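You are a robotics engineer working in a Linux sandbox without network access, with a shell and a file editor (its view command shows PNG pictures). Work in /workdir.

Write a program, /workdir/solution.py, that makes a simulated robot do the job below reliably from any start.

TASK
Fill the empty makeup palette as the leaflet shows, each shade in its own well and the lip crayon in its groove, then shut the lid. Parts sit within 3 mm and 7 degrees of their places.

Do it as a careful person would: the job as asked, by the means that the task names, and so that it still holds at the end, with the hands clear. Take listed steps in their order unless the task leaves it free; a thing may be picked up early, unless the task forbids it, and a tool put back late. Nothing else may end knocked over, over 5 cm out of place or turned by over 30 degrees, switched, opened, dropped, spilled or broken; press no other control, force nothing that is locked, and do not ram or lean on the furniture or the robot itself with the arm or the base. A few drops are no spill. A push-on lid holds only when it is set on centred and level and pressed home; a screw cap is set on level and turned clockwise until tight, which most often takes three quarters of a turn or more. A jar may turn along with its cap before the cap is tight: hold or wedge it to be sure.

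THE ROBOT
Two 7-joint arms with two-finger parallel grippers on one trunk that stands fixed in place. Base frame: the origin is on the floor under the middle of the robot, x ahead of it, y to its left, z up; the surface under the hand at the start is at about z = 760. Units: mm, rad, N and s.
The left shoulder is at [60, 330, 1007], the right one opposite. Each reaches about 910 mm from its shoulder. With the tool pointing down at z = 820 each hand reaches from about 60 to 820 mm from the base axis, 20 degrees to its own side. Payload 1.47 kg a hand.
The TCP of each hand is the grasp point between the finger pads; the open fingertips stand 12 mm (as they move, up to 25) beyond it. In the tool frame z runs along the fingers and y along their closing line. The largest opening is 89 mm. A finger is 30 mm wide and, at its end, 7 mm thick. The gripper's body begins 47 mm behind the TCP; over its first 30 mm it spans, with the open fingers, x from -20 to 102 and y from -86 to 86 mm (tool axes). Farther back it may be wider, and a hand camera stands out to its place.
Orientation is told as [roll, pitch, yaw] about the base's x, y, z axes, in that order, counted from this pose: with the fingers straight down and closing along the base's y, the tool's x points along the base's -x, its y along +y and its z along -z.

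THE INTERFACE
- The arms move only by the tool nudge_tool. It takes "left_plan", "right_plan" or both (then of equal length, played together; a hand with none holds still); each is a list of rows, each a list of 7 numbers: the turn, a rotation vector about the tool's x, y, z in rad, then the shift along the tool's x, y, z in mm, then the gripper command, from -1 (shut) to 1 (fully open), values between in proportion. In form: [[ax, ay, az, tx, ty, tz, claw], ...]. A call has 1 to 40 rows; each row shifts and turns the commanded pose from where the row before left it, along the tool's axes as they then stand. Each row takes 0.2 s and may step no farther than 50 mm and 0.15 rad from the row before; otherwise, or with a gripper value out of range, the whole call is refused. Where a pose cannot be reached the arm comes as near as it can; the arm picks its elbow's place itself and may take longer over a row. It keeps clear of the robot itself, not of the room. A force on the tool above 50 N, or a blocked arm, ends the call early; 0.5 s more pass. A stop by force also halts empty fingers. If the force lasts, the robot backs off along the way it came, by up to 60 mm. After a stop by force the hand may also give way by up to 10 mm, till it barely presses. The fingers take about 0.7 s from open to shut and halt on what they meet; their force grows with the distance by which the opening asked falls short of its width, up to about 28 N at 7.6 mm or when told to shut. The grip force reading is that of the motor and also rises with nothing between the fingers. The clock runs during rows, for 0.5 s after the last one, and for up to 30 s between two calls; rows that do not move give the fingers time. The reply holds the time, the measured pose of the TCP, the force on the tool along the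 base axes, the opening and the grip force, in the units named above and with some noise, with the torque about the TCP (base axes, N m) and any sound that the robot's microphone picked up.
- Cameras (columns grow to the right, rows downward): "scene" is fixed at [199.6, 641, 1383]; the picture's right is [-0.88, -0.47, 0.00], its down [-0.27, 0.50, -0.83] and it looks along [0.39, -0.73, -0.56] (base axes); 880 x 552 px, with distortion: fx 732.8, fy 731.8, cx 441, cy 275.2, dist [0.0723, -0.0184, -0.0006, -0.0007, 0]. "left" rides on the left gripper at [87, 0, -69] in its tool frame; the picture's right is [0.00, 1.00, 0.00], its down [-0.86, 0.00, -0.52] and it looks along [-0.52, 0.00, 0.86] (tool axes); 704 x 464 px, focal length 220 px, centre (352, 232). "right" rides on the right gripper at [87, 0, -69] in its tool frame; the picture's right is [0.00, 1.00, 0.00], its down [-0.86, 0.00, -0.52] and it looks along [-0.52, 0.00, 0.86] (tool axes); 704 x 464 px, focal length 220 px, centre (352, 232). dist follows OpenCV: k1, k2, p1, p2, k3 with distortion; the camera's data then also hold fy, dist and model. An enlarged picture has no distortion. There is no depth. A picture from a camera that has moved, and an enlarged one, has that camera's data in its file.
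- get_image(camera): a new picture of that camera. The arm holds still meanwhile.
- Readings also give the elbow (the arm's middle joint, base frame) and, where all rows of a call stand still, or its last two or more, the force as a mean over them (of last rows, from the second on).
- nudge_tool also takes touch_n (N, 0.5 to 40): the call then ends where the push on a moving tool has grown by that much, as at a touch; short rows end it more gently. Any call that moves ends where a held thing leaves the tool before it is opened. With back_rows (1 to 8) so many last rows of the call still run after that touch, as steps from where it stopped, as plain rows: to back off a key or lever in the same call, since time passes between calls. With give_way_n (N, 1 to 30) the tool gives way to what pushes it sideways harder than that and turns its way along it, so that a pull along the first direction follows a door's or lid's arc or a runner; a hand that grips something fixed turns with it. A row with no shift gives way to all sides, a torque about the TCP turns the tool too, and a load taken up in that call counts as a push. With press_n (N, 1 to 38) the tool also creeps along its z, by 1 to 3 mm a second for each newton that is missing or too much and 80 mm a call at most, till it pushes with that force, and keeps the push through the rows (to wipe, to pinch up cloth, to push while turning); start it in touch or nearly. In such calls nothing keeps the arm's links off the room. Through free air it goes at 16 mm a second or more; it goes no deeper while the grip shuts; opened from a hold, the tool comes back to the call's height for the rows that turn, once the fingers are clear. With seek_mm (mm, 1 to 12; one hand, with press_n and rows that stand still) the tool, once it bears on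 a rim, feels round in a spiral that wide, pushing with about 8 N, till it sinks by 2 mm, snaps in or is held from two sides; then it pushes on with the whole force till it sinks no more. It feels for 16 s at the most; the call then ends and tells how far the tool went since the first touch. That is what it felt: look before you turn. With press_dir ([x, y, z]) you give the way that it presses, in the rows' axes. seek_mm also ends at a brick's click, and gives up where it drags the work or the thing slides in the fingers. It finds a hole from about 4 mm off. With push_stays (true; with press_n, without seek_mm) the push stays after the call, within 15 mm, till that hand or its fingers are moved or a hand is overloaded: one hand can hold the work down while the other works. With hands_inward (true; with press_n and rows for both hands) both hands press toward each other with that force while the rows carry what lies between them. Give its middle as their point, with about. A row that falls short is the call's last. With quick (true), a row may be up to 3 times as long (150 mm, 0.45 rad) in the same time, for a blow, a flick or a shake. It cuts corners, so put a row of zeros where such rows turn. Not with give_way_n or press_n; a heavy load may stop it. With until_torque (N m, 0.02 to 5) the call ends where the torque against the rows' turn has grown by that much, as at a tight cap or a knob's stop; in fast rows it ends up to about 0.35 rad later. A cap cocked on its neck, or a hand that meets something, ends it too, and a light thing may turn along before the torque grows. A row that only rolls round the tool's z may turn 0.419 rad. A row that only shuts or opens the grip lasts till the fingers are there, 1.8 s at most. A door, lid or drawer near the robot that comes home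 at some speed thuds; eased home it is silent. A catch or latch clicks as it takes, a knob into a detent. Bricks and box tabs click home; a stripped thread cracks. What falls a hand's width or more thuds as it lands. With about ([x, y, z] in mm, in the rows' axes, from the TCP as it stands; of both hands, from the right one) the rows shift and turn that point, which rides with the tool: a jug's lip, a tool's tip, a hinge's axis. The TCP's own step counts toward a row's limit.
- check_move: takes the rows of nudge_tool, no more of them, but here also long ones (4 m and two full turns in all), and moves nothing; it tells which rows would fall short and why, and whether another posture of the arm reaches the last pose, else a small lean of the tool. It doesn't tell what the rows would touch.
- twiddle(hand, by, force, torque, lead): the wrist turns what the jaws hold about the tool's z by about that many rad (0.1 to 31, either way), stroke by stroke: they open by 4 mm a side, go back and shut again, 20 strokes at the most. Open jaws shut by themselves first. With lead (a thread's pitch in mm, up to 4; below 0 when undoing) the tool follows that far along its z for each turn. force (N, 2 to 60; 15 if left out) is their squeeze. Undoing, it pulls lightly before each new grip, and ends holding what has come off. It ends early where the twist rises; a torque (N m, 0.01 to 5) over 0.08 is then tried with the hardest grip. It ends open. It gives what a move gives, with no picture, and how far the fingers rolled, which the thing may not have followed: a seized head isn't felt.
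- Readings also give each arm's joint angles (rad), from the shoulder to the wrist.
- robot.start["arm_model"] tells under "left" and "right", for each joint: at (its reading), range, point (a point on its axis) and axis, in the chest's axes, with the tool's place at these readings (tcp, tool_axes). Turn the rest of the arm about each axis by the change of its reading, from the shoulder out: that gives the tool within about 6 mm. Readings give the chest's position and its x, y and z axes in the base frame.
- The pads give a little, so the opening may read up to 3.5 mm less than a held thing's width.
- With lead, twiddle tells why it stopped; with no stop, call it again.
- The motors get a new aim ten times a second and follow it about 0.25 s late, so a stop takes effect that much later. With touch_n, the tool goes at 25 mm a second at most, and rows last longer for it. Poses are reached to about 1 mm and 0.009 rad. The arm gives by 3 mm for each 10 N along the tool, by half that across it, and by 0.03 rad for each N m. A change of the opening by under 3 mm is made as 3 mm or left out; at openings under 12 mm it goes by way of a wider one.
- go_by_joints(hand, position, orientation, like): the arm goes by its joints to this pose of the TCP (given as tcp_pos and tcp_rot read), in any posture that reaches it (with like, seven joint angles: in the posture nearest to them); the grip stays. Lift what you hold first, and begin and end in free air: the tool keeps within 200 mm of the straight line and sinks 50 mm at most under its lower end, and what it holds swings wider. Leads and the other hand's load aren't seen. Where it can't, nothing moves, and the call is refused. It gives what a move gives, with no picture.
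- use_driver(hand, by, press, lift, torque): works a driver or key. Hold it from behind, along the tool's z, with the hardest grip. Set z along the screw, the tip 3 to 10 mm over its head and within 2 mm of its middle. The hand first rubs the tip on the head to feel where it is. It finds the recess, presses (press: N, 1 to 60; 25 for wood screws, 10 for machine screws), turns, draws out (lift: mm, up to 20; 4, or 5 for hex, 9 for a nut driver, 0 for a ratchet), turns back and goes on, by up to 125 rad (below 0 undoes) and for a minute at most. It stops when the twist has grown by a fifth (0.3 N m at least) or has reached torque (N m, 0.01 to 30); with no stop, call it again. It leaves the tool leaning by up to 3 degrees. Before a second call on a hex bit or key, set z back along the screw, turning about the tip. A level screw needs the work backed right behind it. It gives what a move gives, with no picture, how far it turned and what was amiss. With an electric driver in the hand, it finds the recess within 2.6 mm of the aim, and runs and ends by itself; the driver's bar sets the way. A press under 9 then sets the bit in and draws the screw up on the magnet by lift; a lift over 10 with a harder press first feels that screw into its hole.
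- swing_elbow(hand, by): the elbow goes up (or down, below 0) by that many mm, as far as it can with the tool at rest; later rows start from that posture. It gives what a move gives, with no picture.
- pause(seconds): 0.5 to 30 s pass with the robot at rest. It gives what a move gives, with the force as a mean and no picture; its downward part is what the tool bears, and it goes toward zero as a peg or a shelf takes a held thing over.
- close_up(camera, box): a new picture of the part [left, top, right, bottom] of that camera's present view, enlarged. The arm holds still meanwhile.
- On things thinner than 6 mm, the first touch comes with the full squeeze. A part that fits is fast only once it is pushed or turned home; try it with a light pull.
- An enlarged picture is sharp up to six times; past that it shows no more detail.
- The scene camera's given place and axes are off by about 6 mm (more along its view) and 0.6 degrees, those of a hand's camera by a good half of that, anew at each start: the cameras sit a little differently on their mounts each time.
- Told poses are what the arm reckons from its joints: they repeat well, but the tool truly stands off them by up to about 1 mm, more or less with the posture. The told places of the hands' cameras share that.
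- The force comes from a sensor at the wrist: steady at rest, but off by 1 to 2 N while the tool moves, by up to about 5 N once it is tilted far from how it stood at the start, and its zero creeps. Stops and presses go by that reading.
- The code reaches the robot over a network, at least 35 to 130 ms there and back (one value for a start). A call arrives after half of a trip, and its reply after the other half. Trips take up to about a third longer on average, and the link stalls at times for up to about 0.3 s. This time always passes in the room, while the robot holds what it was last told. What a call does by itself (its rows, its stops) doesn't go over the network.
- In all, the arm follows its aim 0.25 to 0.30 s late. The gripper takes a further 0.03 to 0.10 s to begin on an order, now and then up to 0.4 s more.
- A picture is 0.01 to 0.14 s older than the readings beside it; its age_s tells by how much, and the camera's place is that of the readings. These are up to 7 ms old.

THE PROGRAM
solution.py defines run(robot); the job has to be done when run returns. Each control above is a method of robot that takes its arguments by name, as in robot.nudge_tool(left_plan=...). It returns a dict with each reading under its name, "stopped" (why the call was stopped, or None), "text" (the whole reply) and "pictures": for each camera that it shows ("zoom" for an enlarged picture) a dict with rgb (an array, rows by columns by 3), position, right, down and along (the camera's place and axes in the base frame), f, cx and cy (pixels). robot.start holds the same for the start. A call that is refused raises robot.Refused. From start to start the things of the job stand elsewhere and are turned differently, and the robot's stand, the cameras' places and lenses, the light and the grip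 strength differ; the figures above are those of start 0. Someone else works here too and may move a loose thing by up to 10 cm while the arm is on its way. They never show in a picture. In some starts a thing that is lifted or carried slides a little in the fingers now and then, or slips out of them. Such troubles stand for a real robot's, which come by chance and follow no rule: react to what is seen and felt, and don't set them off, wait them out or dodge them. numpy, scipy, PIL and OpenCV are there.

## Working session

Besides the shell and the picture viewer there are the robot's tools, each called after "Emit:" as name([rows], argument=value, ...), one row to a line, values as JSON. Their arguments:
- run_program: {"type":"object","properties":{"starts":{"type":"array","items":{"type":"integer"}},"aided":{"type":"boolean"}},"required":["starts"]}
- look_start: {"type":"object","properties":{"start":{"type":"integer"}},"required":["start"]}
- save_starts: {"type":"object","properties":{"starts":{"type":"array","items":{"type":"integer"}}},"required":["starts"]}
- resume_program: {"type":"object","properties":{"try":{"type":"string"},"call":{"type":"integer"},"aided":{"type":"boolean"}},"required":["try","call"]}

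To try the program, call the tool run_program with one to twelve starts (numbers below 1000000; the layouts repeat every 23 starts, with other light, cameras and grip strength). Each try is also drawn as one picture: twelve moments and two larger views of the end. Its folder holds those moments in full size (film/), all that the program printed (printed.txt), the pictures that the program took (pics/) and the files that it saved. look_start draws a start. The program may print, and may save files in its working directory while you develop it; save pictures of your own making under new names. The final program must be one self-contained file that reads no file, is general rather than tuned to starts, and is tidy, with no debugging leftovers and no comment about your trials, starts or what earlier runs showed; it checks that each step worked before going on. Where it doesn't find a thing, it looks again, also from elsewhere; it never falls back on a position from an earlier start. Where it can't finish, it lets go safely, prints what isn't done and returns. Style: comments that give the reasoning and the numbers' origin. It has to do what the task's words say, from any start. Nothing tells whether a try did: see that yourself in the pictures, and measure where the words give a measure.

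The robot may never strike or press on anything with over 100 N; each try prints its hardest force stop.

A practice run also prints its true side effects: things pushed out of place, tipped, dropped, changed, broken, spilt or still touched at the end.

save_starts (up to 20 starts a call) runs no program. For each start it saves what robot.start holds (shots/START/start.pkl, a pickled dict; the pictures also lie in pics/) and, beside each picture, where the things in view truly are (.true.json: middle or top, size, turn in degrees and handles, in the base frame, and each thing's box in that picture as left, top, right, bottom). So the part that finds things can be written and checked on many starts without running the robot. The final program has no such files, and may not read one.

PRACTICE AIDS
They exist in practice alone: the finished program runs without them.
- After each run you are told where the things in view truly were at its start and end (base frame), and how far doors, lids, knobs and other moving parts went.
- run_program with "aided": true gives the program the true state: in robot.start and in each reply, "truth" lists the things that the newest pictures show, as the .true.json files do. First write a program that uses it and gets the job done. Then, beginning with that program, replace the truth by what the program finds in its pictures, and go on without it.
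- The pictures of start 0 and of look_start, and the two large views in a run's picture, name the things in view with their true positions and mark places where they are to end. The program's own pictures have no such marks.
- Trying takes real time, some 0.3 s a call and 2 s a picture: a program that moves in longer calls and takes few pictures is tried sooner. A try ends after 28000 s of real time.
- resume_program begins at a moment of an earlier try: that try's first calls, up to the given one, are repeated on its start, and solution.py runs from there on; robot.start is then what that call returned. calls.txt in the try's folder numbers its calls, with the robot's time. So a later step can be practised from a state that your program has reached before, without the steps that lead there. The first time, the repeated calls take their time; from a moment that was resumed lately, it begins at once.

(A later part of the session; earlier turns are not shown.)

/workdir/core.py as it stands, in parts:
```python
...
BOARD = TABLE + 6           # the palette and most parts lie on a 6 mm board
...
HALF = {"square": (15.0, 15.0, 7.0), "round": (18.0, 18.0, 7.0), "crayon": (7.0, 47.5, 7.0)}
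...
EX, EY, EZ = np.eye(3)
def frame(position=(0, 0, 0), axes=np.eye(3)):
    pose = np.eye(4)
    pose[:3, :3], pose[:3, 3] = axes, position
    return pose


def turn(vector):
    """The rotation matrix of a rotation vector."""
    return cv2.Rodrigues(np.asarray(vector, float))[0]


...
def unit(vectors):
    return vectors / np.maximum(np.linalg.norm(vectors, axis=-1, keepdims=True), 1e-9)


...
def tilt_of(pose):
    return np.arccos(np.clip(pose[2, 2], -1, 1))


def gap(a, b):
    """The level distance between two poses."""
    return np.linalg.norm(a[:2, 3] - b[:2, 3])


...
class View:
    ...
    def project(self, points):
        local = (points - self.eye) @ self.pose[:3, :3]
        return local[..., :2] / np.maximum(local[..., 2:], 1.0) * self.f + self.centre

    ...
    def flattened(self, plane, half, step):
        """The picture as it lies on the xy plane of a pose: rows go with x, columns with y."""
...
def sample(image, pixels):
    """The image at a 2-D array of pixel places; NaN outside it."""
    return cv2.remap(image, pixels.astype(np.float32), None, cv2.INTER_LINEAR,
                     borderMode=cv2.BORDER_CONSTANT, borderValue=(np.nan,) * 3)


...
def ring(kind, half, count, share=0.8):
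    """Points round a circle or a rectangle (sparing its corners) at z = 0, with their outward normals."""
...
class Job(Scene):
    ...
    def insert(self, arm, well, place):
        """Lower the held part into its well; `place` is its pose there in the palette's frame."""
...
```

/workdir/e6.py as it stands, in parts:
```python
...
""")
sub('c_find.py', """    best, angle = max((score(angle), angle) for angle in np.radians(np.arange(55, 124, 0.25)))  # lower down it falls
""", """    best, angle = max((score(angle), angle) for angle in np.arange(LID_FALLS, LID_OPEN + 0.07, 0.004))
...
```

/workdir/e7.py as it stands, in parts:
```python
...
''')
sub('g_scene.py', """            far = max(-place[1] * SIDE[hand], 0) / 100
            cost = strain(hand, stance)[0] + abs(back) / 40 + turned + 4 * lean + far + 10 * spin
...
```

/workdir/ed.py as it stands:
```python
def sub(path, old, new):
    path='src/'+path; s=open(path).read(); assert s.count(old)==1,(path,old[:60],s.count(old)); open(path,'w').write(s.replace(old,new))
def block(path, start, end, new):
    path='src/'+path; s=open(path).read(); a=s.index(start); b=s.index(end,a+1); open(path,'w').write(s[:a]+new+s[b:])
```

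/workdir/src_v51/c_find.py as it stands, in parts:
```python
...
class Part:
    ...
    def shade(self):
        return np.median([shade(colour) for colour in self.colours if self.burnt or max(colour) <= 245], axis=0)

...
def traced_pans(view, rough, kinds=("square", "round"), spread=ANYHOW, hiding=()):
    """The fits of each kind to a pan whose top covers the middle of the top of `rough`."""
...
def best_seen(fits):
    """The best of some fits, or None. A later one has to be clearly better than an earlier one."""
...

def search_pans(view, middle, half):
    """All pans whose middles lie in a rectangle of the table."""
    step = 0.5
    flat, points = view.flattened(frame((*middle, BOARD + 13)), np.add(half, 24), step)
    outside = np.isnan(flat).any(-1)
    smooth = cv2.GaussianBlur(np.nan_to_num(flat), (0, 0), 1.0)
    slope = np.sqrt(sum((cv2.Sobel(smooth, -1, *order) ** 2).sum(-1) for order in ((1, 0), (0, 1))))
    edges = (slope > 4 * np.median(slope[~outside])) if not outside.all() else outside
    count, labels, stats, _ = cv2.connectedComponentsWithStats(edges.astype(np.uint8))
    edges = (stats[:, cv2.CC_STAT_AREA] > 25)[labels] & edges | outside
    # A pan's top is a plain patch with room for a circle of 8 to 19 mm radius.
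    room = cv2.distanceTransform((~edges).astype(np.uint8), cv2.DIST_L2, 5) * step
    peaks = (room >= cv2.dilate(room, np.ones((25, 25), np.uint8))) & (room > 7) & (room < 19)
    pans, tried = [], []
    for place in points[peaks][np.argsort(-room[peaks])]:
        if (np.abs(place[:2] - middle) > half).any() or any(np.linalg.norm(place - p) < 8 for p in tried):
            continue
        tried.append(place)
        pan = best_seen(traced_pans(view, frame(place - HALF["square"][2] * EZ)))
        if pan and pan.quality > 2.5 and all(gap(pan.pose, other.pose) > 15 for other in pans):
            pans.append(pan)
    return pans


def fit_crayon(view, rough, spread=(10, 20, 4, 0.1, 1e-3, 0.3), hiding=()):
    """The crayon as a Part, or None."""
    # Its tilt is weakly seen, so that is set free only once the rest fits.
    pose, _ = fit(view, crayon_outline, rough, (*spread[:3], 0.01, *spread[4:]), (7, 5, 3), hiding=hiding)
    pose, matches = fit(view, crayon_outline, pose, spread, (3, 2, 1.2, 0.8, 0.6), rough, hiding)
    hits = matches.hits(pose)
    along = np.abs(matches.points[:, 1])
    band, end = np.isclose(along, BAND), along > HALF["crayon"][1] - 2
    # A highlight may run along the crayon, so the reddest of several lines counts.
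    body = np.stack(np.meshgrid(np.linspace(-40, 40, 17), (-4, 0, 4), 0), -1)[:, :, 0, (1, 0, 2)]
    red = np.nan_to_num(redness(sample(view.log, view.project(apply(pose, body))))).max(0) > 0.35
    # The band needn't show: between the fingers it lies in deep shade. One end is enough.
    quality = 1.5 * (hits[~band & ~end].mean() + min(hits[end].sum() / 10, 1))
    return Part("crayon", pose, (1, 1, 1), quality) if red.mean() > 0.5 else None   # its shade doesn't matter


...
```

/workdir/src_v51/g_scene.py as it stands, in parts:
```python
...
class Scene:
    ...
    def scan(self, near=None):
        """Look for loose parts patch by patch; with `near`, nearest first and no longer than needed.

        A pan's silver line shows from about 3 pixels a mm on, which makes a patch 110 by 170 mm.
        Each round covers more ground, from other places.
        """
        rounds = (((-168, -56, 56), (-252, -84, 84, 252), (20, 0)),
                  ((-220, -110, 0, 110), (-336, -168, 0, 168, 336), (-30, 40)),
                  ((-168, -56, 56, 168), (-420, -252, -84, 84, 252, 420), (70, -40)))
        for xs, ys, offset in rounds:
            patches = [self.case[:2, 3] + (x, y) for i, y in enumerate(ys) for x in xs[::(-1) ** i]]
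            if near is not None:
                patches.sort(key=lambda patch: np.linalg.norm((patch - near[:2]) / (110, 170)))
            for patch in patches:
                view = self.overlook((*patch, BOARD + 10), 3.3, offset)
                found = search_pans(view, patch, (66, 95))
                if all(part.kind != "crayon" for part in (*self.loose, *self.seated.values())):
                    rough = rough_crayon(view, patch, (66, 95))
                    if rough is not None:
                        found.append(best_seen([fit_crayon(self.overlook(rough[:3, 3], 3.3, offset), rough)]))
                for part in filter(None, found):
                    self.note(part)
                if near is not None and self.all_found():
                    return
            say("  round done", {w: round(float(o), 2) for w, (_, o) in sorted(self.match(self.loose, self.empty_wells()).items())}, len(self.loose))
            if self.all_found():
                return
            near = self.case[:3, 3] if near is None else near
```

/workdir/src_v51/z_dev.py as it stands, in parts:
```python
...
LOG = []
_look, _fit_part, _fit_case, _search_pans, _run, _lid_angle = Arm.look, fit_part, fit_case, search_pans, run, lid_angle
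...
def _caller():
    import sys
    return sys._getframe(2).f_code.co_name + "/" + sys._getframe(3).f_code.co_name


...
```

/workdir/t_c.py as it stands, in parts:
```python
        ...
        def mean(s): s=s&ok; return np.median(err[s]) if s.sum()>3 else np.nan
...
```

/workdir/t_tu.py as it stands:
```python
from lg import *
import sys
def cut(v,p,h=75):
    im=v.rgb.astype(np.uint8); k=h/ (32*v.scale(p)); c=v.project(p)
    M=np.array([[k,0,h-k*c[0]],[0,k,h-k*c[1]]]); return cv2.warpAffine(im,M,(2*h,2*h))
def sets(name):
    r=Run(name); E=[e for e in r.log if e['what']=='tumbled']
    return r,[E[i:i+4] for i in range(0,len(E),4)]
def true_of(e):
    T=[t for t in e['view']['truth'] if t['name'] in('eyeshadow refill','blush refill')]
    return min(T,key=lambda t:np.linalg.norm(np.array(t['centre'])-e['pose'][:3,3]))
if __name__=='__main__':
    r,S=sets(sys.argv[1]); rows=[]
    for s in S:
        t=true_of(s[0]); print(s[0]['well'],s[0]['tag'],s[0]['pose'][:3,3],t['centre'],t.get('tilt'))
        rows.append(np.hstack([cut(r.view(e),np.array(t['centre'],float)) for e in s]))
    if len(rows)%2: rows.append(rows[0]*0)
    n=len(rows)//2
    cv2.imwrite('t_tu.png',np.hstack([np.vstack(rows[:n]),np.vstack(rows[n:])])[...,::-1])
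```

View /workdir/t_tu.png

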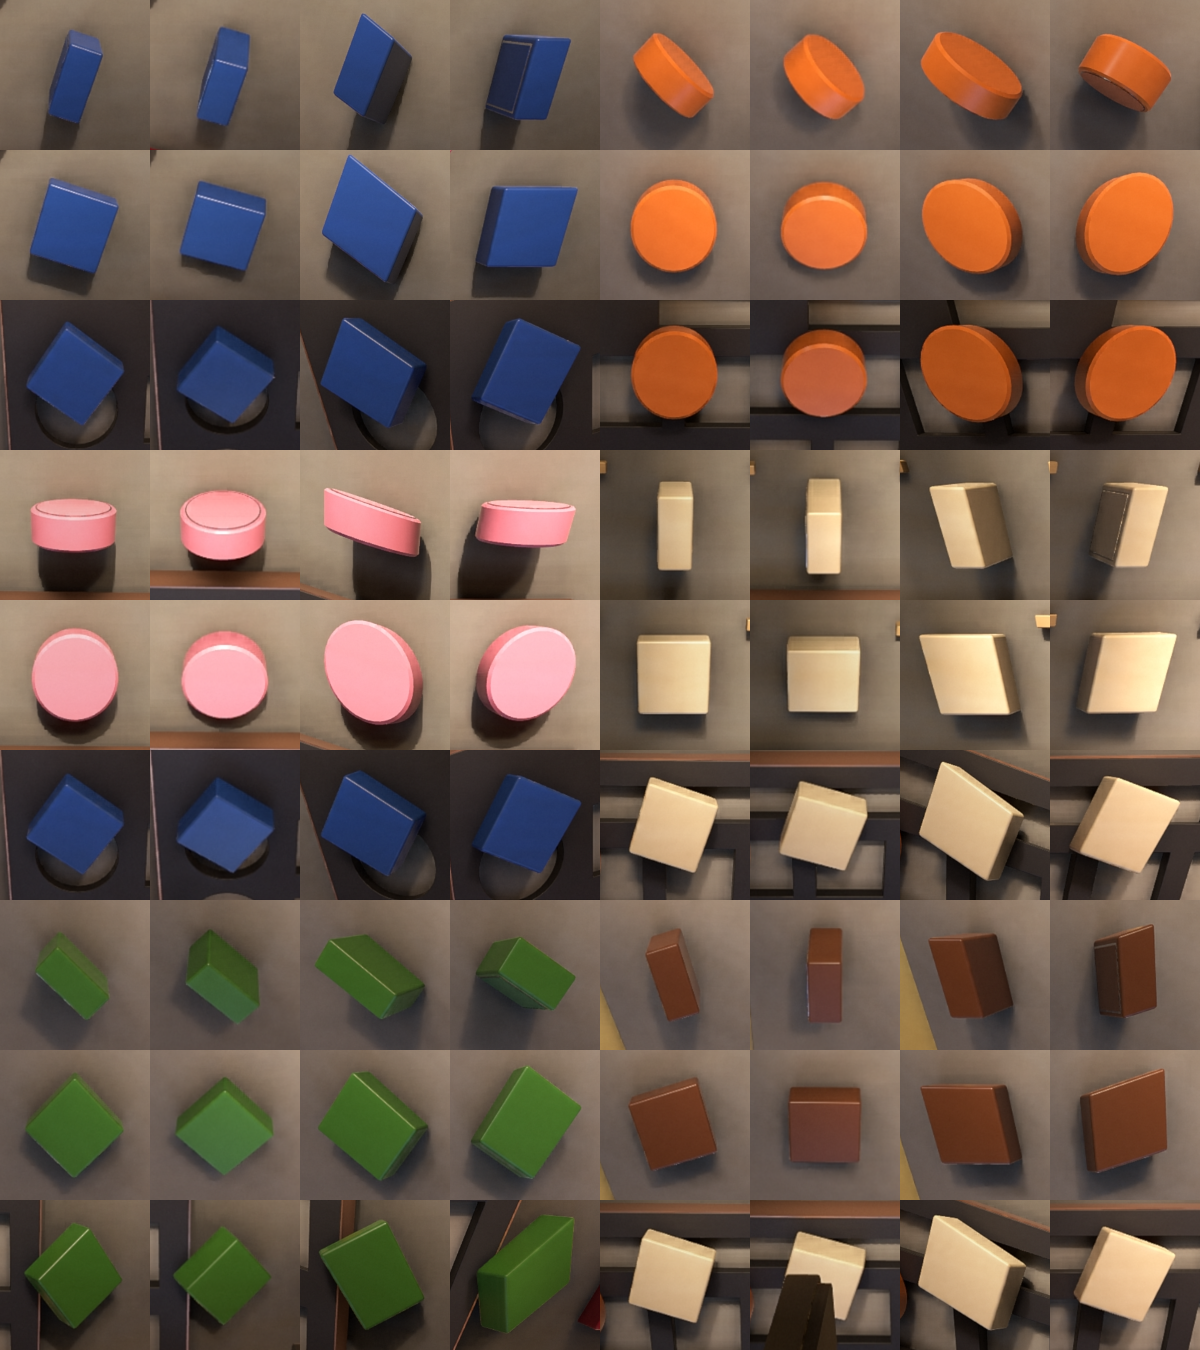

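```bash
cd /workdir && python3 t_tu.py 052_start88; python3 - <<'E'
import sys; sys.path.insert(0,'/workdir')
from t_tu import *
for n in ('052_start88','052_start72'):
  r,S=sets(n)
  for s in S:
    if s[0]['kind']=='round' and s[0]['tag']!='drop':
        print(s[0]['well'],s[0]['tag'],s[0]['pose'][:3,3],s[0]['pose'][:3,2],[(e['view']['time'],true_of(e)['centre'],true_of(e)['tilt']) for e in s])
E
```

```text
0 edge [457.09 121.16 782.07] [457.0, 121.0, 781.0] 90
0 down [457.56 121.02 773.57] [456.0, 122.0, 773.0] 180
0 drop [ 559.99 -157.06  789.93] [559.0, -157.0, 787.0] 180
9 edge [ 557.36 -268.79  784.14] [557.0, -266.0, 784.0] 90
9 down [ 556.43 -269.37  772.83] [556.0, -269.0, 773.0] 180
2 edge [ 446.85 -270.7   781.37] [447.0, -268.0, 781.0] 90
2 down [ 447.44 -270.03  772.07] [447.0, -269.0, 773.0] 180
2 drop [582.8   46.3  789.13] [593.0, 91.0, 773.0] 0
6 edge [456.76  39.95 781.5 ] [457.0, 38.0, 781.0] 90
6 down [456.38  39.5  774.63] [456.0, 40.0, 773.0] 180
6 drop [573.91 -88.34 788.33] [574.0, -85.0, 787.0] 180
1 edge [456.57  60.73 781.88] [456.0, 61.0, 781.0] 90
1 down [457.98  59.76 772.12] [458.0, 61.0, 773.0] 180
1 drop [537.93 -28.73 789.13] [540.0, -24.0, 787.0] 180
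8 edge [456.79  90.62 783.09] [456.0, 91.0, 784.0] 90
8 down [456.97  89.08 772.24] [457.0, 89.0, 773.0] 180
8 drop [524.65  11.53 790.54] [540.0, -27.0, 787.0] 180
9 edge [ 557.36 -268.79  784.14] [-0. -1. -0.] [(289.2, [557.0, -266.0, 784.0], 90), (290.6, [557.0, -266.0, 784.0], 90), (297.4, [557.0, -266.0, 784.0], 90), (304.4, [557.0, -266.0, 784.0], 90)]
9 down [ 556.43 -269.37  772.83] [-0.  0. -1.] [(338.9, [556.0, -269.0, 773.0], 180), (345.2, [556.0, -269.0, 773.0], 180), (352.0, [556.0, -269.0, 773.0], 180), (359.0, [556.0, -269.0, 773.0], 180)]
8 edge [456.79  90.62 783.09] [-0.01 -1.    0.01] [(978.2, [456.0, 91.0, 784.0], 90), (984.4, [456.0, 91.0, 784.0], 90), (986.5, [456.0, 91.0, 784.0], 90), (996.5, [456.0, 91.0, 784.0], 90)]
8 down [456.97  89.08 772.24] [-0. -0. -1.] [(1034.6, [457.0, 89.0, 773.0], 180), (1037.0, [457.0, 89.0, 773.0], 180), (1039.9, [457.0, 89.0, 773.0], 180), (1046.1, [457.0, 89.0, 773.0], 180)]
8 edge [536.88 109.74 784.34] [-1. -0. -0.] [(432.8, [537.0, 106.0, 784.0], 90), (434.4, [537.0, 106.0, 784.0], 90), (436.6, [537.0, 106.0, 784.0], 90), (451.2, [537.0, 106.0, 784.0], 90)]
8 down [538.06 109.46 774.34] [-0. -0. -1.] [(488.6, [539.0, 110.0, 773.0], 180), (495.1, [539.0, 110.0, 773.0], 180), (497.3, [539.0, 110.0, 773.0], 180), (514.5, [539.0, 110.0, 773.0], 180)]
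9 edge [ 556.71 -130.98  784.31] [ 0.71 -0.71 -0.  ] [(937.4, [558.0, -132.0, 784.0], 90), (945.4, [558.0, -132.0, 784.0], 90), (953.6, [558.0, -132.0, 784.0], 90), (962.2, [558.0, -132.0, 784.0], 90)]
9 down [ 557.68 -130.74  773.66] [-0.  0. -1.] [(1002.9, [557.0, -130.0, 773.0], 180), (1011.1, [557.0, -130.0, 773.0], 180), (1019.2, [557.0, -130.0, 773.0], 180), (1027.5, [557.0, -130.0, 773.0], 180)]
```

```bash
cd /workdir && nproc && python3 -c "import scipy;print(scipy.__version__)" && cat > t_es.py <<'E'
from t_tu import *
import time
from multiprocessing import Pool
cv2.setNumThreads(1)
def pan_edges(kind):
    half=np.array(HALF[kind])-0.4
    rim,out=ring(kind,half,16,0.7)
    up=np.tile(EZ,(len(rim),1))
    if kind=='square':
        c=np.array([(x,y,z) for x in(-1,1) for y in(-1,1) for z in(-.5,.5)]); side=(c*half,c*EX,c*EY)
    else:
        side=(rim,out@turn(np.pi/16*EZ),out@turn(-np.pi/16*EZ))
    return [np.vstack(x) for x in zip((rim+half[2]*EZ,out,up),(rim-half[2]*EZ,out,-up),side)]
def likeness(log,colour):
    off=log-colour; bright=off.mean(-1,keepdims=True)
    return np.exp(-np.square(off-bright).sum(-1)/SC**2-np.square(bright[...,0])/SB**2)
SC,SB,W=0.3,0.6,0.5
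def fit_tumbled(views,kind,place,colour,seed=0):
    points,fa,fb=pan_edges(kind); tangents=unit(np.cross(fa,fb))
    images=[np.dstack([v.log,likeness(v.log,colour)]).astype(np.float32) for v in views]
    def scores(axes,middles,span):
        total=0
        for view,image in zip(views,images):
            sight=((view.eye-middles)[:,None]@axes)-points
            a,b=(sight*fa).sum(-1),(sight*fb).sum(-1)
            rim=(a>0)!=(b>0)
            across=unit(np.abs(b)[...,None]*fa+np.abs(a)[...,None]*fb)
            inner,outer=(np.nan_to_num(sample(image,view.project((points+s*across)@axes.transpose(0,2,1)+middles[:,None]))) for s in(-span,span))
            step=np.minimum(np.linalg.norm((inner-outer)[...,:3],axis=-1)/0.25,1)
            total=total+((W*step+(1-W)*(inner-outer)[...,3])*rim).sum(1)/rim.sum(1)
        return total/len(views)
    rng=np.random.default_rng(seed)
    axes=Rotation.random(4000,random_state=rng).as_matrix(); middles=place+rng.uniform(-14,14,(4000,3))
    keep=np.argsort(-scores(axes,middles,5))[:40]; axes,middles=axes[keep],middles[keep]
    for size in np.geomspace(4,0.2,24):
        n=len(axes); k=20
        d=rng.normal(0,size/1.5,(n,k,6)); d[:,0]=0
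        A=(Rotation.from_rotvec(d[...,3:].reshape(-1,3)/12).as_matrix().reshape(n,k,3,3)@axes[:,None]).reshape(-1,3,3); M=(middles[:,None]+d[...,:3]).reshape(-1,3)
        s=scores(A,M,0.9+size); best=s.reshape(n,k).argmax(1)+np.arange(n)*k
        axes,middles,s=A[best],M[best],s[best]
    i=s.argmax(); return frame(middles[i],axes[i]),s[i],np.sort(s)[::-1]
def job(a):
    name,i,seed=a; r,S=sets(name); s=S[i]; t=true_of(s[0]); c=np.array(t['centre'],float)
    if np.linalg.norm(c-s[0]['pose'][:3,3])>25: return None
    views=[r.view(e) for e in s]; rng=np.random.default_rng(seed+i)
    colour=sample(views[0].log,views[0].project(c+7*EZ)[None,None])[0,0]
    place=np.r_[c[:2]+rng.uniform(-9,9,2),780]
    t0=time.time(); p,sc,alls=fit_tumbled(views[1:],s[0]['kind'],place,colour,seed)
    tl=np.degrees(tilt_of(p)); tl=max(tl,180-tl)
    ang=np.degrees(np.arccos(abs(p[:3,2]@s[0]['pose'][:3,2])))
    return f"{name[-2:]} {s[0]['well']} {s[0]['tag']} err {p[:3,3]-c} tilt {tl:.0f}/{t['tilt']} normal {ang:.0f} score {sc:.2f} near {(alls>sc-0.03).sum()} {time.time()-t0:.1f}s"
if __name__=='__main__':
    J=[(n,i,0) for n in('052_start72','052_start88') for i in range(len(sets(n)[1]))]
    for x in Pool(2).imap(job,J):
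        if x: print(x,flush=True)
E
OMP_NUM_THREADS=1 python3 t_es.py
```

```text
2
1.16.1
72 5 edge err [ 0.71 -0.01 -1.04] tilt 93/90 normal 3 score 0.79 near 33 0.6s
72 5 down err [ 0.96 -0.74 -0.01] tilt 175/180 normal 5 score 0.87 near 7 0.6s
72 5 drop err [-0.75 -0.32  0.3 ] tilt 177/180 normal 3 score 0.87 near 23 0.6s
72 8 edge err [-0.8  -0.98  0.06] tilt 90/90 normal 1 score 0.72 near 40 0.7s
72 8 down err [-1.06 -0.53  1.5 ] tilt 171/180 normal 9 score 0.69 near 18 0.7s
72 7 edge err [-0.38 -0.79  1.17] tilt 90/90 normal 2 score 0.81 near 27 0.6s
72 7 down err [-0.05 -0.62  0.89] tilt 179/180 normal 1 score 0.83 near 31 0.6s
72 7 drop err [ 0.28 -0.98  0.03] tilt 155/155 normal 25 score 0.91 near 25 0.6s
72 9 edge err [ 0.13 -0.58  0.3 ] tilt 91/90 normal 1 score 0.85 near 27 0.7s
72 9 down err [-0.14 -0.57  0.18] tilt 173/180 normal 7 score 0.86 near 24 0.7s
72 9 drop err [-0.94 -1.    0.9 ] tilt 175/180 normal 5 score 0.85 near 6 0.7s
72 0 edge err [-0.5  -1.04  0.85] tilt 94/90 normal 4 score 0.71 near 35 0.6s
72 0 down err [-0.73 -0.44  1.19] tilt 175/180 normal 5 score 0.75 near 14 0.6s
72 0 drop err [-0.16 -1.17  1.18] tilt 174/180 normal 6 score 0.86 near 9 0.6s
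72 2 edge err [-0.38  0.02  0.5 ] tilt 91/90 normal 1 score 0.81 near 35 0.6s
72 2 down err [-0.95 -0.38  0.81] tilt 178/180 normal 2 score 0.83 near 23 0.6s
88 0 edge err [-0.49 -0.5   2.25] tilt 91/90 normal 1 score 0.67 near 35 0.6s
88 0 down err [-1.47  0.56  3.02] tilt 168/180 normal 11 score 0.75 near 19 0.6s
88 0 drop err [-0.15  0.72  0.72] tilt 175/180 normal 4 score 0.90 near 35 0.6s
88 9 edge err [-0.56 -0.43  1.77] tilt 92/90 normal 3 score 0.79 near 38 0.7s
88 9 down err [-0.58  0.66  1.75] tilt 169/180 normal 11 score 0.86 near 29 0.7s
88 2 edge err [-0.41 -0.16  0.19] tilt 93/90 normal 4 score 0.79 near 39 0.6s
88 2 down err [-0.16  0.7   1.14] tilt 177/180 normal 3 score 0.84 near 20 0.6s
88 6 edge err [0.11 0.64 0.36] tilt 90/90 normal 1 score 0.81 near 36 0.6s
88 6 down err [0.49 0.45 0.28] tilt 177/180 normal 3 score 0.85 near 10 0.6s
88 6 drop err [-0.04 -0.19  0.6 ] tilt 176/180 normal 4 score 0.84 near 15 0.6s
88 1 edge err [0.07 0.56 0.05] tilt 91/90 normal 1 score 0.79 near 28 0.6s
88 1 down err [ 0.27  0.25 -0.1 ] tilt 177/180 normal 3 score 0.82 near 6 0.6s
88 1 drop err [-0.95  0.18  0.99] tilt 173/180 normal 7 score 0.79 near 14 0.6s
88 8 edge err [-0.4  -0.34  1.38] tilt 92/90 normal 3 score 0.68 near 35 0.7s
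88 8 down err [-0.05  0.59  1.39] tilt 171/180 normal 9 score 0.77 near 18 0.7s
```

```bash
cd /workdir && python3 - <<'E'
s=open('t_es.py').read()
s=s.replace("across=unit(np.abs(b)[...,None]*fa+np.abs(a)[...,None]*fb)","across=unit(np.abs(b)[...,None]*fa-(a*np.sign(b))[...,None]*fb); crease=(a>0)&(b>0)&((fa*fb).sum(1)<0.5)")
s=s.replace("*rim).sum(1)/rim.sum(1)","*rim).sum(1)/rim.sum(1)+CR*(step*crease).sum(1)/np.maximum(crease.sum(1),4)")
s=s.replace("SC,SB,W=0.3,0.6,0.5","SC,SB,W,CR,SP,CAP=0.3,0.6,0.5,0.2,0.9,0.25")
s=s.replace("0.9+size","SP+size").replace("/0.25,1)","/CAP,1)")
s=s[:s.index("    return f\"{name[-2:]}")]+'''    return np.r_[np.linalg.norm(p[:3,3]-c),abs(tl-t['tilt']),sc]
def job2(a):
    globals().update(a[0]); return job(a[1])
if __name__=='__main__':
    J=[(n,i,0) for n in('052_start72','052_start88') for i in range(len(sets(n)[1]))]
    base=dict(SC=.3,SB=.6,W=.5,CR=.2,SP=.9,CAP=.25)
    with Pool(2) as P:
      for ch in eval(sys.argv[1]):
        R=np.array([x for x in P.map(job2,[({**base,**ch},j) for j in J]) if x is not None])
        print(ch,'mean',R.mean(0),'max',R.max(0),'min score',R[:,2].min().round(2),flush=True)
'''
open('t_es.py','w').write(s)
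E
OMP_NUM_THREADS=1 python3 t_es.py "[dict(CR=0),{},dict(CR=.4),dict(SP=.4),dict(SP=.4,CR=0),dict(SP=.4,CAP=.5),dict(SP=.4,W=.8),dict(SP=.4,W=.3),dict(SP=.4,SB=1.5),dict(SP=.4,SB=.35),dict(SP=.2,CAP=.4)]"
```

```text
{'CR': 0} mean [1.27 3.8  0.8 ] max [ 3.4  11.52  0.91] min score 0.67
{} mean [1.13 2.49 1.  ] max [2.08 5.71 1.1 ] min score 0.84
{'CR': 0.4} mean [1.14 2.52 1.19] max [2.17 5.68 1.3 ] min score 1.02
{'SP': 0.4} mean [0.88 1.53 0.93] max [1.41 2.81 1.06] min score 0.78
{'SP': 0.4, 'CR': 0} mean [0.92 1.62 0.75] max [1.54 5.56 0.86] min score 0.62
{'SP': 0.4, 'CAP': 0.5} mean [0.87 1.34 0.85] max [1.76 2.74 1.03] min score 0.66
{'SP': 0.4, 'W': 0.8} mean [0.82 1.65 1.08] max [1.34 5.07 1.14] min score 1.0
{'SP': 0.4, 'W': 0.3} mean [0.92 1.48 0.84] max [1.97 3.54 1.  ] min score 0.66
{'SP': 0.4, 'SB': 1.5} mean [0.85 1.8  0.91] max [1.36 4.3  1.04] min score 0.73
{'SP': 0.4, 'SB': 0.35} mean [0.88 1.48 0.93] max [1.93 3.73 1.05] min score 0.8
{'SP': 0.2, 'CAP': 0.4} mean [0.87 1.26 0.78] max [1.75 3.51 0.93] min score 0.58
```

```bash
cd /workdir && cat > e2.py <<'E'
from ed import *
block('c_find.py','def search_pans(','def fit_crayon(','''def plain_patches(view, middle, half):
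    """(place, radius, colour) of each patch in a rectangle of the table that could be a face of a pan."""
    step = 0.5
    flat, points = view.flattened(frame((*middle, BOARD + 13)), np.add(half, 24), step)
    outside = np.isnan(flat).any(-1)
    smooth = cv2.GaussianBlur(np.nan_to_num(flat), (0, 0), 1.0)
    slope = np.sqrt(sum((cv2.Sobel(smooth, -1, *order) ** 2).sum(-1) for order in ((1, 0), (0, 1))))
    edges = (slope > 4 * np.median(slope[~outside])) if not outside.all() else outside
    _, labels, stats, _ = cv2.connectedComponentsWithStats(edges.astype(np.uint8))
    edges = (stats[:, cv2.CC_STAT_AREA] > 25)[labels] & edges | outside
    room = cv2.distanceTransform((~edges).astype(np.uint8), cv2.DIST_L2, 5) * step
    peaks = (room >= cv2.dilate(room, np.ones((25, 25), np.uint8))) & (room > 4) & (room < 19)
    patches = []
    for place, radius, log in sorted(zip(points[peaks], room[peaks], smooth[peaks]), key=lambda peak: -peak[1]):
        if (np.abs(place[:2] - middle) <= half).all() and all(np.linalg.norm(place - p[0]) >= 8 for p in patches):
            patches.append((place, radius, np.exp(log) - 24))
    return patches


def search_pans(view, patches):
    """The pans that lie face up at these patches. Inside its line, a top has room for a circle of 7 mm radius."""
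    pans = []
    for place in (place for place, radius, _ in patches if radius > 7):
        pan = best_seen(traced_pans(view, frame(place - HALF["square"][2] * EZ)))
        if pan and pan.quality > 2.5 and all(gap(pan.pose, other.pose) > 15 for other in pans):
            pans.append(pan)
    return pans


def pan_edges(kind):
    """Points on all edges of a pan, and the normals of the two faces that meet at each."""
    half = np.subtract(HALF[kind], 0.4)     # what the rounding takes off
    rim, out = ring(kind, half, 16, 0.7)
    up = np.tile(EZ, (len(rim), 1))
    corners = np.array(list(itertools.product((-1, 1), (-1, 1), (-0.5, 0.5))))
    upright = {"square": (corners * half, corners * EX, corners * EY),
               "round": (rim, out @ turn(np.pi / 16 * EZ), out @ turn(-np.pi / 16 * EZ))}[kind]
    return [np.vstack(rows) for rows in zip((rim + half[2] * EZ, out, up), (rim - half[2] * EZ, out, -up), upright)]


def fit_tumbled(views, kind, place, colour):
    """(score, pose) of a pan of this colour that lies any way up near a place, by its silhouette in several views.

    Each point of the silhouette scores up to 1: half for a step across it, half for the colour ending there.
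    The best of many random poses climb in ever smaller steps.
    """
    points, face_a, face_b = pan_edges(kind)
    images = []
    for view in views:
        off = view.log - np.log(colour + 25)
        brighter = off.mean(-1)     # light and shade change this more than the tint
        unlike = np.square((off - brighter[..., None]) / 0.3).sum(-1) + np.square(brighter / 0.5)
        images.append(np.dstack([view.log, np.exp(-unlike)]).astype(np.float32))

    def scores(axes, middles, span):
        total = 0
        for view, image in zip(views, images):
            sight = (view.eye - middles)[:, None] @ axes - points
            a, b = ((sight * face).sum(-1, keepdims=True) for face in (face_a, face_b))
            across = span * unit(np.abs(b) * face_a + np.abs(a) * face_b)
            inner, outer = (sample(image, view.project(at @ axes.transpose(0, 2, 1) + middles[:, None]))
                            for at in (points - across, points + across))
            change, bounding = np.nan_to_num(inner - outer), (a * b)[..., 0] < 0
            step = np.minimum(np.linalg.norm(change[..., :3], axis=-1) / 0.3, 1)
            total += ((step + change[..., 3]) / 2 * bounding).sum(1) / bounding.sum(1) / len(views)
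        return total

    random = np.random.default_rng(0)
    axes, middles = Rotation.random(4000, random).as_matrix(), place + random.uniform(-16, 16, (4000, 3))
    best = np.argsort(-scores(axes, middles, 5))[:40]
    for size in np.geomspace(4, 0.2, 24):
        changes = random.normal(0, size / 1.5, (800, 6)) * (np.arange(800) % 20 > 0)[:, None]
        axes = Rotation.from_rotvec(changes[:, 3:] / 12).as_matrix() @ axes[best.repeat(20)]
        middles = middles[best.repeat(20)] + changes[:, :3]
        score = scores(axes, middles, 0.4 + size)
        best = score.reshape(40, 20).argmax(1) + np.arange(0, 800, 20)
    return score.max(), frame(middles[score.argmax()], axes[score.argmax()])


''')
sub('g_scene.py','''                found = search_pans(view, patch, (66, 95))''','''                found = search_pans(view, plain_patches(view, patch, (66, 95)))''')
sub('z_dev.py','''def search_pans(view, middle, half):
    r = _search_pans(view, middle, half)
    LOG.append(dict(what="search", by=_caller(), view=view.info, middle=middle, half=half,''','''def search_pans(view, patches):
    r = _search_pans(view, patches)
    LOG.append(dict(what="search", by=_caller(), view=view.info, patches=patches,''')
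E
python3 e2.py && ./build.sh && cat > t_fp.py <<'E'
from t_tu import *
from multiprocessing import Pool
cv2.setNumThreads(1)
def job(a):
    name,i=a; r,S=sets(name); s=S[i]
    T=[t for e in s for t in e['view']['truth'] if t['name'] in('eyeshadow refill','blush refill','lip crayon')]
    t=true_of(s[0]); c=np.array(t['centre'],float); own=np.linalg.norm(c-s[0]['pose'][:3,3])<25
    views=[r.view(e) for e in s]; out=[]
    seeds=[[(round(float(p[1]),1),round(float(np.linalg.norm(shade(p[2])-s[0]['shade'])),2)) for p in plain_patches(v,c[:2],(66,95)) if np.linalg.norm(p[0][:2]-c[:2])<18] for v in views]
    out.append(f"{name[-2:]} {s[0]['well']} {s[0]['tag']} {own} seeds {seeds}")
    P=plain_patches(views[0],s[0]['pose'][:2,3],(45,60)); fp=[]
    for place,rad,col in P:
        near=min(T,key=lambda t:np.linalg.norm(t['centre'][:2]-place[:2])); d=np.linalg.norm(near['centre'][:2]-place[:2])
        res=[]
        for k in('square','round'):
            sc,p=fit_tumbled(views[1:],k,place,col); res.append((round(float(sc),2),int(np.linalg.norm(p[:3,3]-near['centre']))))
        out.append(f"      {'TRUE '+near['name'][:3] if d<20 else 'false   '} d {d:.0f} r {rad:.1f} {col.astype(int)} {res}")
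    return '\n'.join(out)
if __name__=='__main__':
    J=[(n,i) for n in('052_start72','052_start88') for i in range(len(sets(n)[1]))]
    for x in Pool(2).imap(job,J): print(x,flush=True)
E
OMP_NUM_THREADS=1 python3 t_fp.py > t_fp.txt; grep seeds t_fp.txt; grep -c false t_fp.txt; grep false t_fp.txt | awk -F'[(]' '{split($2,a,","); split($3,b,","); m=a[1]>b[1]?a[1]:b[1]; print m, $0}' | sort -r | head -20
```

```text
72 5 edge True seeds [[(6.0, 0.07), (6.0, 0.07), (6.0, 0.07)], [(6.0, 0.06), (6.0, 0.06), (5.3, 0.04)], [(6.0, 0.06), (6.0, 0.06)], [(6.0, 0.07), (6.0, 0.07), (6.0, 0.07), (5.0, 0.08), (5.0, 0.09)]]
72 5 down True seeds [[(13.0, 0.07)], [(13.0, 0.06)], [(13.0, 0.06)], [(13.0, 0.06)]]
72 5 drop True seeds [[(13.9, 0.07)], [(14.1, 0.05)], [(13.7, 0.07)], [(13.9, 0.07)]]
72 8 edge True seeds [[(5.5, 0.11), (5.5, 0.12)], [(8.0, 0.16), (5.5, 0.09)], [(5.5, 0.11), (5.5, 0.16), (5.5, 0.12), (4.7, 0.29)], [(5.5, 0.11), (5.5, 0.08), (5.5, 0.09)]]
72 8 down True seeds [[(15.6, 0.1)], [(15.4, 0.08)], [(15.4, 0.1)], [(15.4, 0.08)]]
72 8 drop False seeds [[(14.0, 1.28)], [(13.9, 1.25)], [(13.7, 1.29)], [(14.3, 1.28)]]
72 7 edge True seeds [[(5.8, 0.08), (5.6, 0.08)], [(5.6, 0.12), (5.6, 0.16), (5.3, 0.17), (5.3, 0.16)], [(5.3, 0.1), (5.3, 0.1), (5.3, 0.09), (4.9, 0.18), (4.9, 0.18)], [(5.6, 0.1)]]
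72 7 down True seeds [[(13.0, 0.08)], [(13.0, 0.11)], [(12.6, 0.1)], [(13.0, 0.1)]]
72 7 drop True seeds [[(11.6, 0.13)], [(10.7, 0.14)], [(13.4, 0.13)], [(9.9, 0.15), (4.2, 0.14), (4.2, 0.18)]]
72 9 edge True seeds [[(5.6, 0.07)], [(5.4, 0.07), (5.3, 0.07)], [(6.3, 0.07), (5.3, 0.07)], [(6.0, 0.07)]]
72 9 down True seeds [[(15.3, 0.06)], [(15.3, 0.07)], [(15.3, 0.06)], [(15.4, 0.06)]]
72 9 drop True seeds [[(16.5, 0.07)], [(16.5, 0.11)], [(16.8, 0.07)], [(16.9, 0.07)]]
72 0 edge True seeds [[(6.0, 0.2), (6.0, 0.19), (6.0, 0.2)], [(6.0, 0.2), (6.0, 0.18), (5.5, 0.23)], [(6.0, 0.2), (6.0, 0.28), (6.0, 0.19), (6.0, 0.27), (6.0, 0.21)], [(6.0, 0.21), (6.0, 0.22), (6.0, 0.23), (4.2, 0.25)]]
72 0 down True seeds [[(13.5, 0.21)], [(14.0, 0.21)], [(13.5, 0.22)], [(13.5, 0.19)]]
72 0 drop True seeds [[(14.3, 0.21)], [(14.2, 0.21)], [(14.3, 0.22)], [(14.1, 0.23)]]
72 2 edge True seeds [[(6.0, 0.13), (6.0, 0.14)], [(6.4, 0.17), (6.0, 0.19), (5.5, 0.12)], [(6.0, 0.13), (6.0, 0.13), (5.5, 0.12), (5.5, 0.12)], [(6.0, 0.13), (6.0, 0.13)]]
72 2 down True seeds [[(12.5, 0.14)], [(13.0, 0.17)], [(12.5, 0.14)], [(12.5, 0.13)]]
72 2 drop False seeds [[(14.2, 0.13)], [(6.3, 0.15), (5.0, 0.14)], [(14.2, 0.13)], [(14.3, 0.11)]]
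88 0 edge True seeds [[(6.3, 0.09), (6.3, 0.08), (6.3, 0.06)], [(6.5, 0.18), (6.3, 0.15), (5.3, 0.14), (4.9, 0.17)], [(6.7, 0.17), (6.7, 0.14)], [(6.0, 0.43), (6.0, 0.37), (6.0, 0.21), (4.3, 0.16)]]
88 0 down True seeds [[(13.7, 0.19)], [(13.3, 0.12)], [(13.3, 0.17)], [(13.3, 0.52)]]
88 0 drop True seeds [[(14.3, 0.15)], [(14.3, 0.14)], [(14.3, 0.16)], [(14.3, 0.16)]]
88 9 edge True seeds [[(5.0, 0.07)], [(5.5, 0.07)], [(6.5, 0.09), (4.5, 0.07)], []]
88 9 down True seeds [[(15.7, 0.07)], [(15.3, 0.08)], [(15.7, 0.07)], [(15.7, 0.06)]]
88 2 edge True seeds [[(6.5, 0.13), (6.5, 0.13)], [(6.5, 0.15), (5.5, 0.12)], [(6.2, 0.13), (6.2, 0.13), (5.9, 0.09), (5.5, 0.1)], [(6.0, 0.13), (6.0, 0.13), (6.0, 0.13)]]
88 2 down True seeds [[(13.0, 0.13)], [(13.0, 0.15)], [(13.0, 0.13)], [(13.0, 0.13)]]
88 2 drop False seeds [[(10.8, 0.15)], [(10.4, 0.15)], [(11.0, 0.15)], [(12.3, 0.13)]]
88 6 edge True seeds [[(6.0, 0.13), (6.0, 0.12), (6.0, 0.11)], [(6.0, 0.08), (6.0, 0.08), (5.5, 0.26)], [(6.0, 0.46), (6.0, 0.12), (6.0, 0.43), (6.0, 0.13), (6.0, 0.11)], [(6.5, 0.1), (6.0, 0.09), (4.8, 0.07), (4.6, 0.1)]]
88 6 down True seeds [[(13.0, 0.12)], [(13.0, 0.08)], [(13.5, 0.13)], [(13.5, 0.11)]]
88 6 drop True seeds [[(14.3, 0.08)], [(14.2, 0.08)], [(14.3, 0.1)], [(14.4, 0.08)]]
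88 1 edge True seeds [[(6.0, 0.11), (6.0, 0.11), (6.0, 0.11)], [(6.0, 0.13), (6.0, 0.15), (5.5, 0.14)], [(6.0, 0.11), (6.0, 0.11), (6.0, 0.11), (5.5, 0.18), (5.5, 0.19)], [(6.0, 0.09), (6.0, 0.08), (6.0, 0.08), (5.1, 0.1), (5.0, 0.1)]]
88 1 down True seeds [[(13.0, 0.11)], [(13.0, 0.13)], [(13.5, 0.12)], [(13.5, 0.08)]]
88 1 drop True seeds [[(13.9, 0.07)], [(14.5, 0.08)], [(13.9, 0.09)], [(14.2, 0.07)]]
88 8 edge True seeds [[(6.0, 0.16)], [(6.0, 0.17), (5.5, 0.16)], [(6.0, 0.17), (5.1, 0.27), (5.0, 0.28)], [(6.9, 0.15), (6.0, 0.13)]]
88 8 down True seeds [[(15.7, 0.17)], [(15.4, 0.15)], [(15.7, 0.16)], [(15.7, 0.12)]]
88 8 drop False seeds [[(13.9, 0.64)], [(14.0, 0.6)], [(14.0, 0.65)], [(14.1, 0.68)]]
195
0.55       false    d 70 r 4.5 [56 48 47] [(0.52, 57), (0.55, 63)]
0.55       false    d 63 r 4.5 [58 50 49] [(0.52, 56), (0.55, 60)]
0.55       false    d 57 r 4.5 [60 52 51] [(0.51, 58), (0.55, 58)]
0.55       false    d 47 r 5.3 [59 51 50] [(0.53, 54), (0.55, 53)]
0.53       false    d 98 r 4.2 [41 33 33] [(0.48, 111), (0.53, 104)]
0.53       false    d 69 r 5.0 [54 47 46] [(0.5, 63), (0.53, 71)]
0.52       false    d 60 r 11.0 [157 135 112] [(0.52, 68), (0.41, 61)]
0.51       false    d 54 r 10.2 [152 137 122] [(0.51, 56), (0.42, 51)]
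0.51       false    d 47 r 6.0 [57 49 44] [(0.47, 41), (0.51, 49)]
0.51       false    d 44 r 10.3 [157 137 116] [(0.51, 46), (0.44, 47)]
0.51       false    d 43 r 6.0 [54 45 41] [(0.49, 40), (0.51, 42)]
0.5       false    d 59 r 5.0 [41 33 33] [(0.5, 82), (0.5, 91)]
0.5       false    d 46 r 5.0 [36 29 28] [(0.5, 67), (0.5, 70)]
0.49       false    d 65 r 4.5 [67 57 52] [(0.47, 60), (0.49, 58)]
0.49       false    d 57 r 11.0 [108  88  71] [(0.49, 61), (0.39, 60)]
0.49       false    d 55 r 4.5 [61 52 47] [(0.48, 50), (0.49, 51)]
0.48       false    d 77 r 11.0 [117  94  79] [(0.48, 79), (0.4, 82)]
0.48       false    d 73 r 5.0 [36 29 29] [(0.44, 74), (0.48, 73)]
0.48       false    d 40 r 4.5 [79 72 71] [(0.47, 34), (0.48, 37)]
0.48       false    d 28 r 4.5 [79 71 69] [(0.47, 35), (0.48, 37)]
```

```bash
cd /workdir && grep TRUE t_fp.txt | awk '{print $2,$4,$6,$(NF-3),$(NF-2),$(NF-1),$NF}' | tr -d '[](),' | awk '{own=($1=="eye")?$4:$6; d=($1=="eye")?$5:$7; oth=($1=="eye")?$6:$4; print own,d,"other",oth,$1,"seed d",$2,"r",$3}' | sort -n | head -16; grep -c TRUE t_fp.txt
```

```text
0.47 1 other 0.35 blu seed d 1 r 13.9
0.48 1 other 0.35 blu seed d 1 r 13.9
0.61 0 other 0.48 blu seed d 6 r 6.0
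0.62 0 other 0.41 blu seed d 1 r 15.4
0.63 1 other 0.43 eye seed d 0 r 11.0
0.63 1 other 0.5 blu seed d 1 r 14.0
0.67 0 other 0.49 eye seed d 11 r 6.0
0.68 0 other 0.49 eye seed d 3 r 6.0
0.68 1 other 0.49 eye seed d 5 r 6.0
0.68 1 other 0.54 blu seed d 10 r 5.5
0.68 1 other 0.54 blu seed d 8 r 5.5
0.69 0 other 0.45 eye seed d 8 r 14.4
0.69 0 other 0.49 eye seed d 3 r 6.5
0.69 1 other 0.46 eye seed d 5 r 6.3
0.7 1 other 0.44 eye seed d 2 r 13.5
0.7 1 other 0.46 eye seed d 7 r 6.6
53
```

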